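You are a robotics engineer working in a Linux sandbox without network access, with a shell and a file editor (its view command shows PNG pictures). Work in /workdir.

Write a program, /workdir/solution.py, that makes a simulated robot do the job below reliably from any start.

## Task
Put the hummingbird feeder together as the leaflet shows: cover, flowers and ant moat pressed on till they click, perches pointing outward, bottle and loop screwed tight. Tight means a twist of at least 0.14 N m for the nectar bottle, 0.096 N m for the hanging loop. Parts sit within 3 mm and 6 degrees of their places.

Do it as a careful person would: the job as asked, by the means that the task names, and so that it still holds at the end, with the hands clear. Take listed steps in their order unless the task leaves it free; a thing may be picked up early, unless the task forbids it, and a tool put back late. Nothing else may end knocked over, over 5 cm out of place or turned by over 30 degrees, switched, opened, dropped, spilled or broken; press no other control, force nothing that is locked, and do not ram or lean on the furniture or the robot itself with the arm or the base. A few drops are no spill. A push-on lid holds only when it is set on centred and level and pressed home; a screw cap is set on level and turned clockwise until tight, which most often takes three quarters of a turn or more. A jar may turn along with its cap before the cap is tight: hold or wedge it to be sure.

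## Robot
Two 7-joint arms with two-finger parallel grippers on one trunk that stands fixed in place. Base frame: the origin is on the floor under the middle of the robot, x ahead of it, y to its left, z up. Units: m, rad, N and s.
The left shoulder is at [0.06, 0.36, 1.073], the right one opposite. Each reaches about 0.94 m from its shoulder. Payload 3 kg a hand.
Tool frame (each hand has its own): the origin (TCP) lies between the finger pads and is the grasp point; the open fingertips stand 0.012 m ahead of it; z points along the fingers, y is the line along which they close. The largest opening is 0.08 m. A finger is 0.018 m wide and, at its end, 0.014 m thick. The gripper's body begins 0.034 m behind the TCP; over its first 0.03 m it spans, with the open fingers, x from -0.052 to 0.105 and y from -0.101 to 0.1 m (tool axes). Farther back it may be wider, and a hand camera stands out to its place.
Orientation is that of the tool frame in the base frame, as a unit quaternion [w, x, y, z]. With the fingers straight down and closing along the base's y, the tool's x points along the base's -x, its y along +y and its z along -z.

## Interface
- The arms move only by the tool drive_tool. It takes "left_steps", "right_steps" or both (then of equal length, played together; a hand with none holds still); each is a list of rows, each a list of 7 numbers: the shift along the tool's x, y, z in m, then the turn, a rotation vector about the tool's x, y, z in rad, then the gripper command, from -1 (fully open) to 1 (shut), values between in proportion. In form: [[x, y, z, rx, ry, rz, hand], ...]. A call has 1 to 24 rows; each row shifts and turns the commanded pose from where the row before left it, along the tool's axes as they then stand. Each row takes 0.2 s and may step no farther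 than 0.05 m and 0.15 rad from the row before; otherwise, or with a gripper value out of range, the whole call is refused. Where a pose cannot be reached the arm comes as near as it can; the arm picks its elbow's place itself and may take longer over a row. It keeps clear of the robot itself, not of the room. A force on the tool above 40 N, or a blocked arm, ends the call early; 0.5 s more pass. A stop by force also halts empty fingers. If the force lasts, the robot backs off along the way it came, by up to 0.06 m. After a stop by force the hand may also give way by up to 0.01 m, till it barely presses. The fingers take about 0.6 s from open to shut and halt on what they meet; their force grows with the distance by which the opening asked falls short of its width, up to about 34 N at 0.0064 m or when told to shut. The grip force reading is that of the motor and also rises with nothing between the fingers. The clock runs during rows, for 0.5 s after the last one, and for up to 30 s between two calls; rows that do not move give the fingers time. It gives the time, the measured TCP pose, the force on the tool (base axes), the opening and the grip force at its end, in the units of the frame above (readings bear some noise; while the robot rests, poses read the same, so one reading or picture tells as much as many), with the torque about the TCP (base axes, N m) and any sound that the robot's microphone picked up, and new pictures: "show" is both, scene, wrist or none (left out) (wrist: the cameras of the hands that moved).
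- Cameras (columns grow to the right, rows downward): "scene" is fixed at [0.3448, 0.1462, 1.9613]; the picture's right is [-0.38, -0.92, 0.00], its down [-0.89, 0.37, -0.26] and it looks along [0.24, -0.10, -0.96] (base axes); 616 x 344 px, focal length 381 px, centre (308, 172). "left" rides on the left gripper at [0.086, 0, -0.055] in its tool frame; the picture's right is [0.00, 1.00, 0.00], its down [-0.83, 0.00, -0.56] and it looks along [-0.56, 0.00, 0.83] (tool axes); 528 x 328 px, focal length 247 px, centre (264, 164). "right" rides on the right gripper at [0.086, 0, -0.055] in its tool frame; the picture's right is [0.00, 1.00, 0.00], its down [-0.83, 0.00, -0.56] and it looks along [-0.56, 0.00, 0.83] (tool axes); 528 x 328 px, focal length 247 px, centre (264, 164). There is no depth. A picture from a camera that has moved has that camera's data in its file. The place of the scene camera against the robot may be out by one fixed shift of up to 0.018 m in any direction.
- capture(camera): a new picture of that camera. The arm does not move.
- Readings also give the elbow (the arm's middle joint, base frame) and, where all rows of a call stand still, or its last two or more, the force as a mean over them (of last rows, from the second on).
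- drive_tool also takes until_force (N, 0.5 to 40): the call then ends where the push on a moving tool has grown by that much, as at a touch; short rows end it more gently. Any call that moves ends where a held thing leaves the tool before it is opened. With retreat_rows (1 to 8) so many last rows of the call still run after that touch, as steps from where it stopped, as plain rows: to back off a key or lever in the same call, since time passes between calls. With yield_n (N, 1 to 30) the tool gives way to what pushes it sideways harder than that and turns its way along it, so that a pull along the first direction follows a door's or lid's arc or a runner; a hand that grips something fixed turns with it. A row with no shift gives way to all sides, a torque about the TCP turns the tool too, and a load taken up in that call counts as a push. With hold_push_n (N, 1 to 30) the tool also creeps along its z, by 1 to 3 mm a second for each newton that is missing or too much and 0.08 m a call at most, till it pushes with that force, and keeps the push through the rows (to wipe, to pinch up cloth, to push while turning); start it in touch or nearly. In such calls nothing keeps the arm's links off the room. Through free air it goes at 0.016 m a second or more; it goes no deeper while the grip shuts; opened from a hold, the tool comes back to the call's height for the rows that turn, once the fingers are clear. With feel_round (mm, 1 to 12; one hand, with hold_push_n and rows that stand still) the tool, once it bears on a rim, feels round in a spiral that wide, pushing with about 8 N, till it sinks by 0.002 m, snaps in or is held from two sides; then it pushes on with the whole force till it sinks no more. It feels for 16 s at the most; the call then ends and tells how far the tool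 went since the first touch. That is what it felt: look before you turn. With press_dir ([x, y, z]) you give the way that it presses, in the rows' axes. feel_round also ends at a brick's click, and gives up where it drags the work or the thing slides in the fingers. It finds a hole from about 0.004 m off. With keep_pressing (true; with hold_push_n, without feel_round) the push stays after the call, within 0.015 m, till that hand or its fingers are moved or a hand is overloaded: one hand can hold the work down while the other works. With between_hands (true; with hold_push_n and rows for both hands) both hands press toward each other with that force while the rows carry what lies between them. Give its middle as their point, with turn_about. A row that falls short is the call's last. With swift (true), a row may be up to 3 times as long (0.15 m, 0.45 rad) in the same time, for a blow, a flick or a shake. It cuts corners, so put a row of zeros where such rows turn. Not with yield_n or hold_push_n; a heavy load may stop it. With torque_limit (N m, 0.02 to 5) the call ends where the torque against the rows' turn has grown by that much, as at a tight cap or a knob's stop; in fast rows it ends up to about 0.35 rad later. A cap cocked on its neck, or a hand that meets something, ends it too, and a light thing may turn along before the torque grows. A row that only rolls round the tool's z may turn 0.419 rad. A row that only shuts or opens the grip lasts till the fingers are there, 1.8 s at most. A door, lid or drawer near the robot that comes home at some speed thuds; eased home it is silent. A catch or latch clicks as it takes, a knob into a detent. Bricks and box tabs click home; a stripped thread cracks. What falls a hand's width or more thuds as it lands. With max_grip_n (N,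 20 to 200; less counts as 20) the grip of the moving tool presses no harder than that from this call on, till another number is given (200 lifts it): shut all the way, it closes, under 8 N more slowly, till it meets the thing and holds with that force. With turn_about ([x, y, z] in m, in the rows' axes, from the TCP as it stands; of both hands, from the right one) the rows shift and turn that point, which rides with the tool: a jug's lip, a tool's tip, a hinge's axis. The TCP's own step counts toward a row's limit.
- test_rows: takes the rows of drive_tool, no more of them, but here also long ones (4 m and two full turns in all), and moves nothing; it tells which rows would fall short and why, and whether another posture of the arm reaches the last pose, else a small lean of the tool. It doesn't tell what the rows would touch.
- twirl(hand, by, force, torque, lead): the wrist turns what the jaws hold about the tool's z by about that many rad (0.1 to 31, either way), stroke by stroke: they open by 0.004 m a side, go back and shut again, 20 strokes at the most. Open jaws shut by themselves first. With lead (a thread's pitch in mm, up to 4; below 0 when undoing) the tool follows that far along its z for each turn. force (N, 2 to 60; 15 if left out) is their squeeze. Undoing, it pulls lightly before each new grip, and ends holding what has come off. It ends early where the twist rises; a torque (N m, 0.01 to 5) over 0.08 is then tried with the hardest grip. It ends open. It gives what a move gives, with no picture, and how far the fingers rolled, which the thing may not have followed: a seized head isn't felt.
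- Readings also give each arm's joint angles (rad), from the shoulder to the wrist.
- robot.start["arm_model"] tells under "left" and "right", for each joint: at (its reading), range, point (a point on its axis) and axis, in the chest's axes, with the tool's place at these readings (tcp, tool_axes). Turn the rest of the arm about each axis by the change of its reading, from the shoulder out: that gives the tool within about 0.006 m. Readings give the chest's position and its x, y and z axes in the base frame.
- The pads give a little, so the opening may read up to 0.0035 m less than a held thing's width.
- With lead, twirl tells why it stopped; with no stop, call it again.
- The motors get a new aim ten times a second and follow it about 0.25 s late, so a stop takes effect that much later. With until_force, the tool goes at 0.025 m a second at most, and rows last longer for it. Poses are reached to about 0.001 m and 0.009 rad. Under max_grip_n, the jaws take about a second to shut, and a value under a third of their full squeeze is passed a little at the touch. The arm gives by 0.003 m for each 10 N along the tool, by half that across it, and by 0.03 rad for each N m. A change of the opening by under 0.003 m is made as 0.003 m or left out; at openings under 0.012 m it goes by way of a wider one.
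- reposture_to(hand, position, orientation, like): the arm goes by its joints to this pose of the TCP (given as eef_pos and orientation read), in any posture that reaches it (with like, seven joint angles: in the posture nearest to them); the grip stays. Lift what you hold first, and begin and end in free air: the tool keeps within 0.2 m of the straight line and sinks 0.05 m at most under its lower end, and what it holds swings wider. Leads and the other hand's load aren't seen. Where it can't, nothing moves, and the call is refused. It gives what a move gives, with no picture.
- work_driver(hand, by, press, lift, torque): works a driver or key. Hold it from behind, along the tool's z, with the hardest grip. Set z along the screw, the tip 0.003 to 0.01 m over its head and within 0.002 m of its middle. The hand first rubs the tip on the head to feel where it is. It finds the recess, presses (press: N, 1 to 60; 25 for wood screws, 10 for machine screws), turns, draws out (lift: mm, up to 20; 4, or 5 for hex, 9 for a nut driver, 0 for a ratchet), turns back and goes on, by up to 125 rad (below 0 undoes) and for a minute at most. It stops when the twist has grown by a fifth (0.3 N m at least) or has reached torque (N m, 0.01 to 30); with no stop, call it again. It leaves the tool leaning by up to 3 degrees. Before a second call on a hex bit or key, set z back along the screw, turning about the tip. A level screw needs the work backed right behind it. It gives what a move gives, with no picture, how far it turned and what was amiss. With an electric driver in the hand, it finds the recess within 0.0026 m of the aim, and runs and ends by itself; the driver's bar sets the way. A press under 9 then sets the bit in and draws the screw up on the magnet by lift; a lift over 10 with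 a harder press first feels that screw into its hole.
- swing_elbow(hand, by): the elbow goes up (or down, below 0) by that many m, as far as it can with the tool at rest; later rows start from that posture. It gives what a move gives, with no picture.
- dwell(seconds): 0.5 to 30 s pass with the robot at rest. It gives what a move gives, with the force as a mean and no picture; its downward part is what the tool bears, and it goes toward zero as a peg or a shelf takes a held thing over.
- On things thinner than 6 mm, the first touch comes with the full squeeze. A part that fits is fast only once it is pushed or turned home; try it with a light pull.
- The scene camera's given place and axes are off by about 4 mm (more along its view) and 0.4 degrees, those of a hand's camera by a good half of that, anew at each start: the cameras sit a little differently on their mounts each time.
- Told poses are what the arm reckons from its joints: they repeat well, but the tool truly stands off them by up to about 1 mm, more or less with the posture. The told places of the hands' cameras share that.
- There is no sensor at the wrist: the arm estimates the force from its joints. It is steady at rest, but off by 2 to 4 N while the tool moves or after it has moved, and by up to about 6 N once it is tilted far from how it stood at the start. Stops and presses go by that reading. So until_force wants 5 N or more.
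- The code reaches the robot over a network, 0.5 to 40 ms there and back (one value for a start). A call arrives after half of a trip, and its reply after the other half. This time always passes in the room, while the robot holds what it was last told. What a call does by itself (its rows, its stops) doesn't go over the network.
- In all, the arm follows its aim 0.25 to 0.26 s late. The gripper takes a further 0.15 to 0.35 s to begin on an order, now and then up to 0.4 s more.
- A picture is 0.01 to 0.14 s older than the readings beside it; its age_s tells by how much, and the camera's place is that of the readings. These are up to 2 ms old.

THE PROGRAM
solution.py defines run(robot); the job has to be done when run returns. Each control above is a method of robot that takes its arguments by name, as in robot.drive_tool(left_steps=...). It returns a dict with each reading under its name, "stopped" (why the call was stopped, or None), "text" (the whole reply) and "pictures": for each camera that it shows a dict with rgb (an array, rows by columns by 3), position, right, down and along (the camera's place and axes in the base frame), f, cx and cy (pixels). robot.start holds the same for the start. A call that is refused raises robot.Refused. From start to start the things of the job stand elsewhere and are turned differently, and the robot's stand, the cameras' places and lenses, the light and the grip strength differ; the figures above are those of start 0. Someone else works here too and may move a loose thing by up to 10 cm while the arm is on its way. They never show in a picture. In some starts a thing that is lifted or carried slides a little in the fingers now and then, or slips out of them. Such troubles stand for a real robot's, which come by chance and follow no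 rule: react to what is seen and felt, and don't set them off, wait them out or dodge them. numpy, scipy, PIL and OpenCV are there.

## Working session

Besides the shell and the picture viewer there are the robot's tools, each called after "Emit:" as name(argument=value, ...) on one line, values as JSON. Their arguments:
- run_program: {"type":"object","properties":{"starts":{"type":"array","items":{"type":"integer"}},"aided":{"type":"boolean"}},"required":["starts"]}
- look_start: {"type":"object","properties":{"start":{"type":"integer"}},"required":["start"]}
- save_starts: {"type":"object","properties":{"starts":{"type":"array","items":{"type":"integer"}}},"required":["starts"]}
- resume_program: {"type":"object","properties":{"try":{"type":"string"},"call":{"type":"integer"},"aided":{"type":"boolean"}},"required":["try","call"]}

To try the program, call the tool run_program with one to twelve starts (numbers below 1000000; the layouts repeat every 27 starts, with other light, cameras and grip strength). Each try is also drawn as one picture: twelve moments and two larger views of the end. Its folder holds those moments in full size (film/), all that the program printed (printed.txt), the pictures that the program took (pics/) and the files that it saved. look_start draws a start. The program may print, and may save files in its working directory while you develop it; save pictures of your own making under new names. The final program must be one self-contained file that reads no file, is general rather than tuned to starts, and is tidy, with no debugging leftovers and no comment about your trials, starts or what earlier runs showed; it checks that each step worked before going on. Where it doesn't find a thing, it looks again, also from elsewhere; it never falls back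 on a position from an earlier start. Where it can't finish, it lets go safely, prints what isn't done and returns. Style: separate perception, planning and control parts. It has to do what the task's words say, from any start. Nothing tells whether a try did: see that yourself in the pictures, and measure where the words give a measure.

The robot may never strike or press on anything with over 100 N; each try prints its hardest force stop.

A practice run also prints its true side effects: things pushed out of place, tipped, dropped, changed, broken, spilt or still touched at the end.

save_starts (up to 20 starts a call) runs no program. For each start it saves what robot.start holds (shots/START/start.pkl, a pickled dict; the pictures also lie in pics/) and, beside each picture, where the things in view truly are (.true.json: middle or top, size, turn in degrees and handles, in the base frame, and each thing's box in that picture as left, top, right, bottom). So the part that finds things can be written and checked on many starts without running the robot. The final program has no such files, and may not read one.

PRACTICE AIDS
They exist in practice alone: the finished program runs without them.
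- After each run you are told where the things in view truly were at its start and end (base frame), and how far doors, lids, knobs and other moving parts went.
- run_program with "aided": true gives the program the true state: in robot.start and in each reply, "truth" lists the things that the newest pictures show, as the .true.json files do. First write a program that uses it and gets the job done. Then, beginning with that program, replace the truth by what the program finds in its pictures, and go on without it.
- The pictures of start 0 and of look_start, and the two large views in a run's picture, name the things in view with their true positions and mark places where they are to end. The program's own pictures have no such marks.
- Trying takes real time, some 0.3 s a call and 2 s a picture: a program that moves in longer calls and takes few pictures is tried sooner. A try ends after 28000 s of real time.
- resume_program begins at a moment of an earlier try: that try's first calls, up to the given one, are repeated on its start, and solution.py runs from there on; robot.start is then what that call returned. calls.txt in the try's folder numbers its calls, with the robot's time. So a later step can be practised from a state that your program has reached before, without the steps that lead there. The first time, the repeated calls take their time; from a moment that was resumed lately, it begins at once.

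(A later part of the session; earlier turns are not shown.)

View /workdir/dev/b.png

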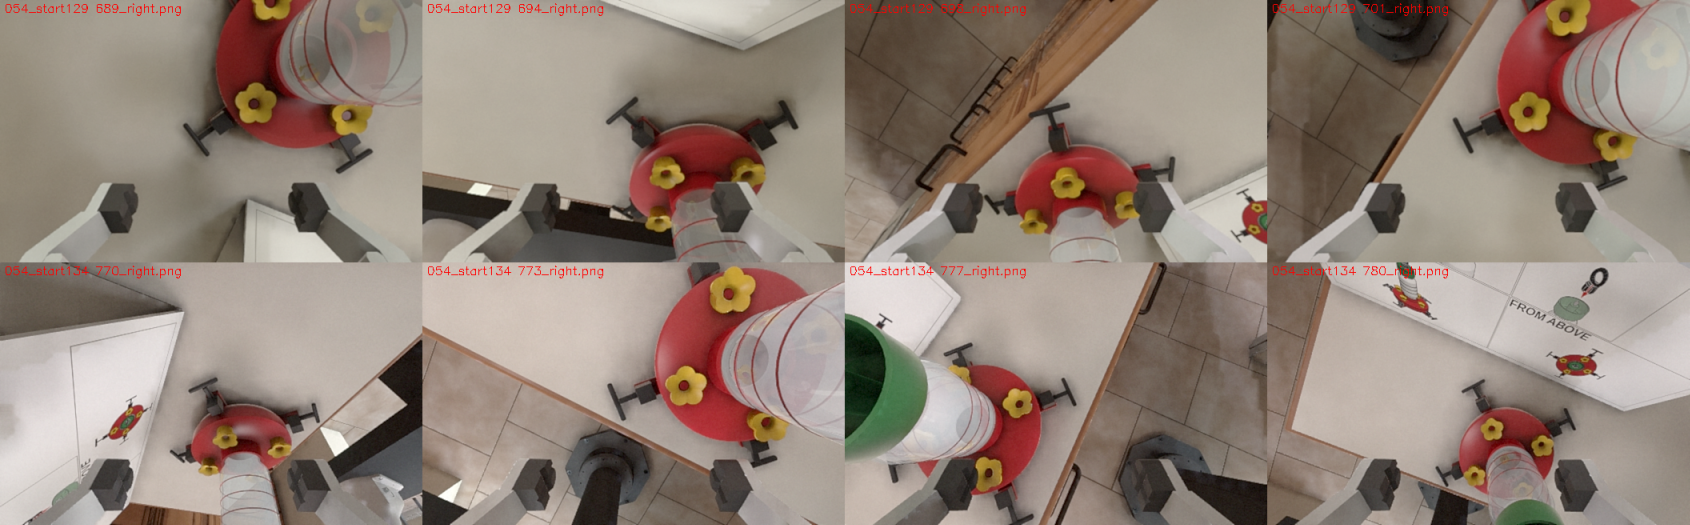

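View /workdir/dev/a.png

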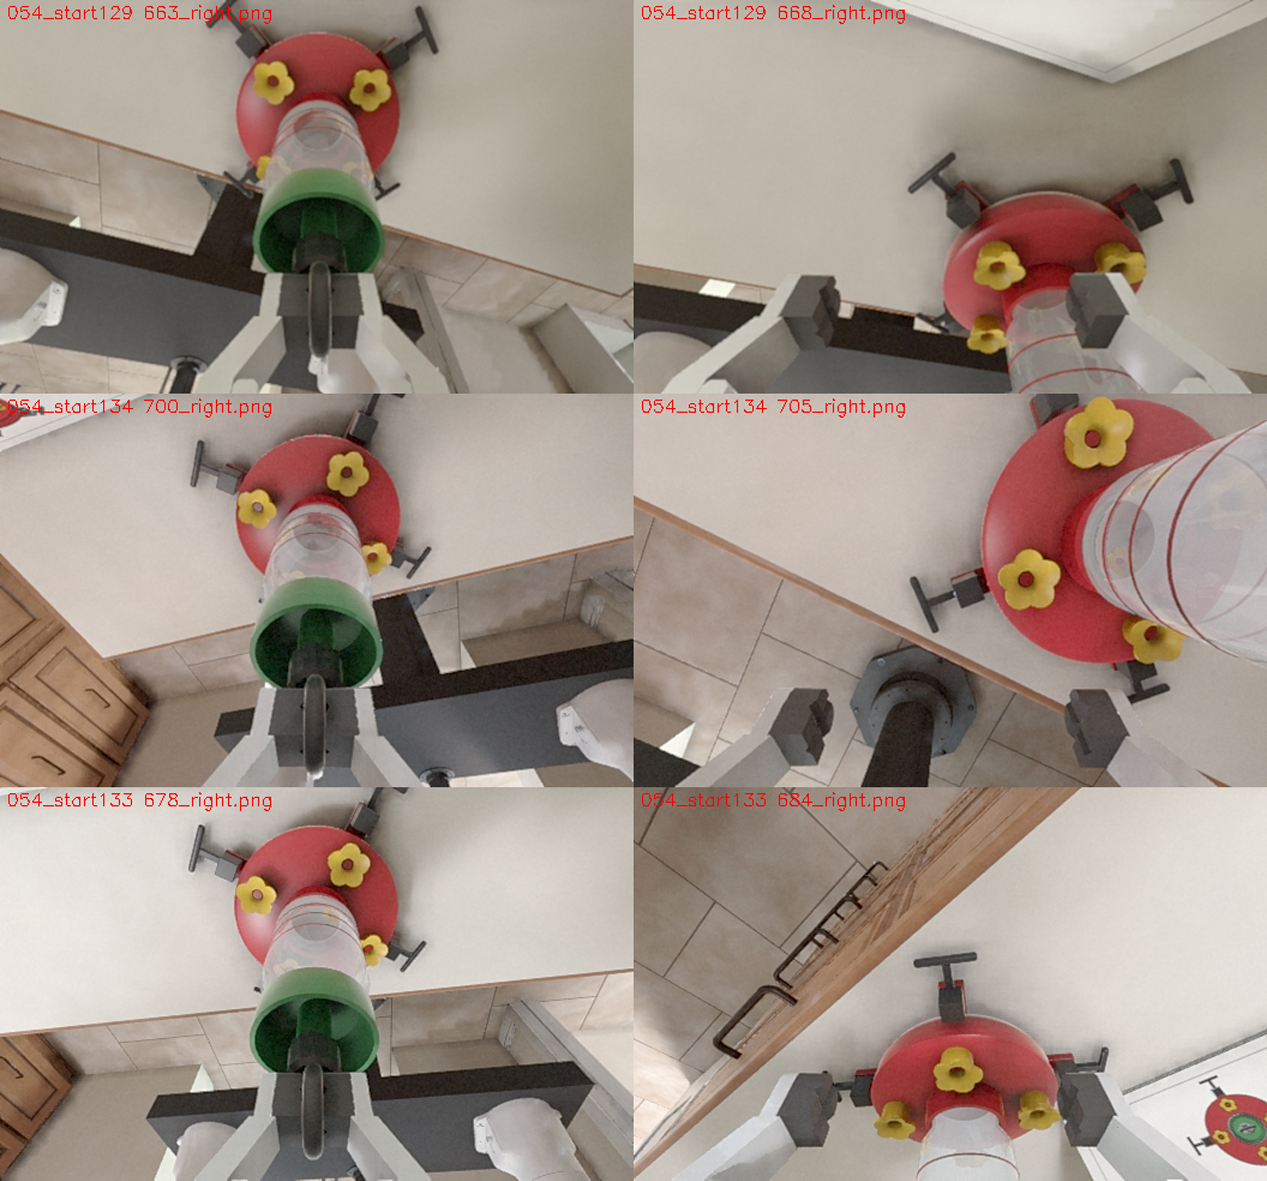

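View /workdir/runs/054_start134/film.png

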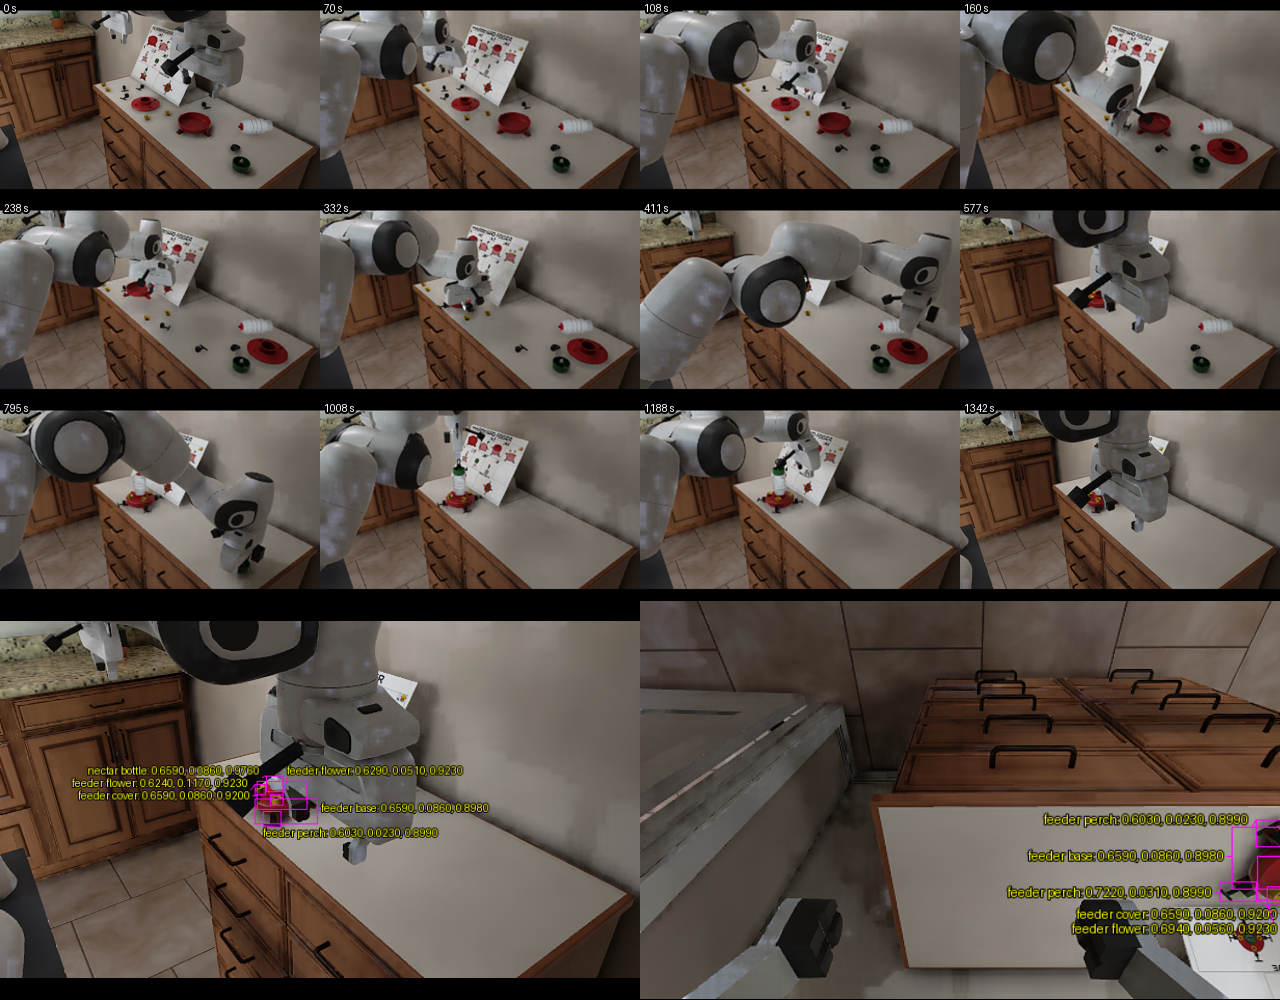

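View /workdir/runs/054_start129/film.png

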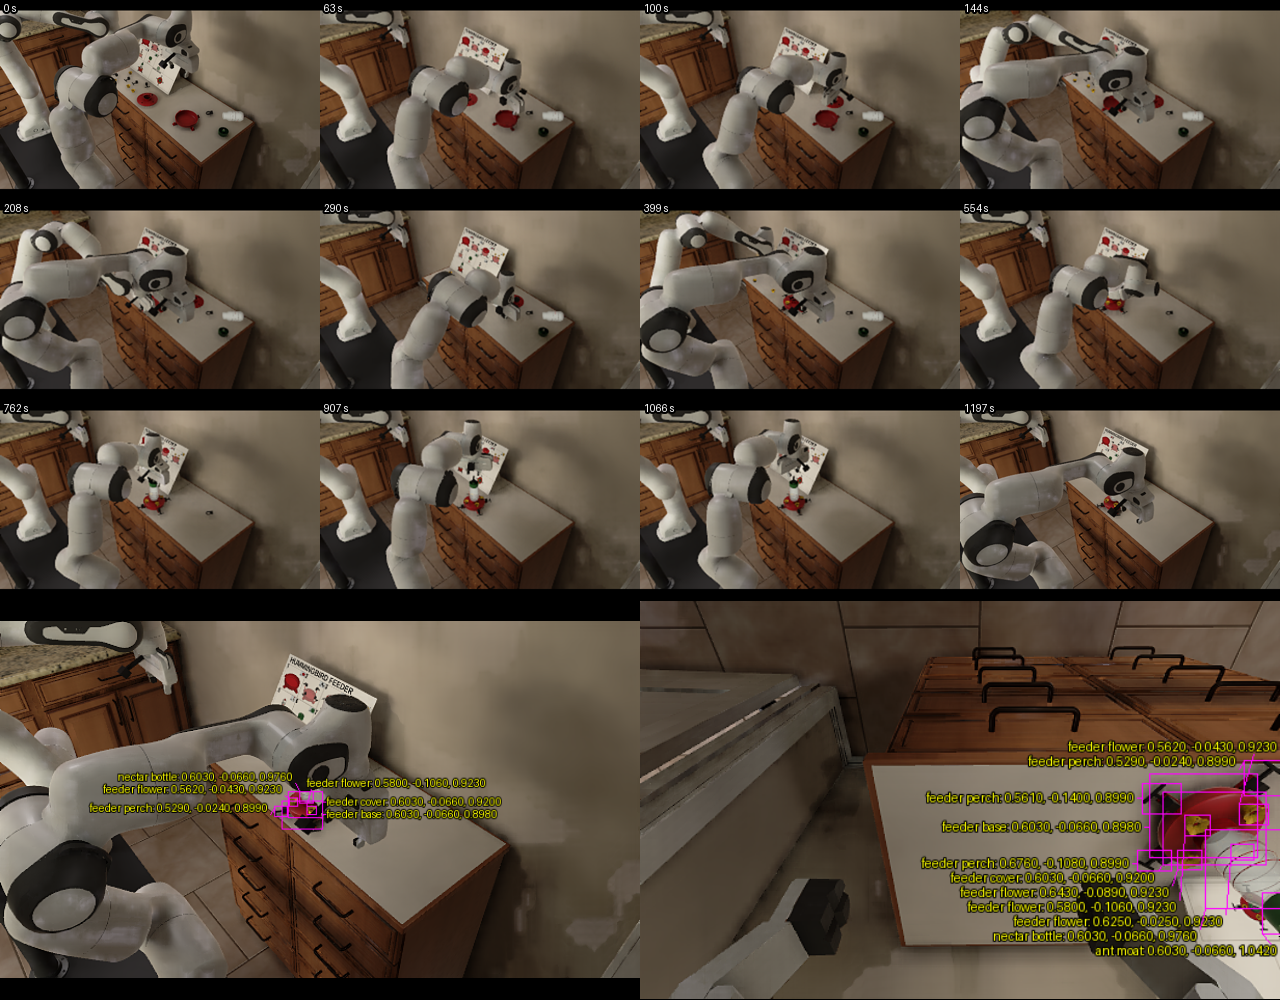

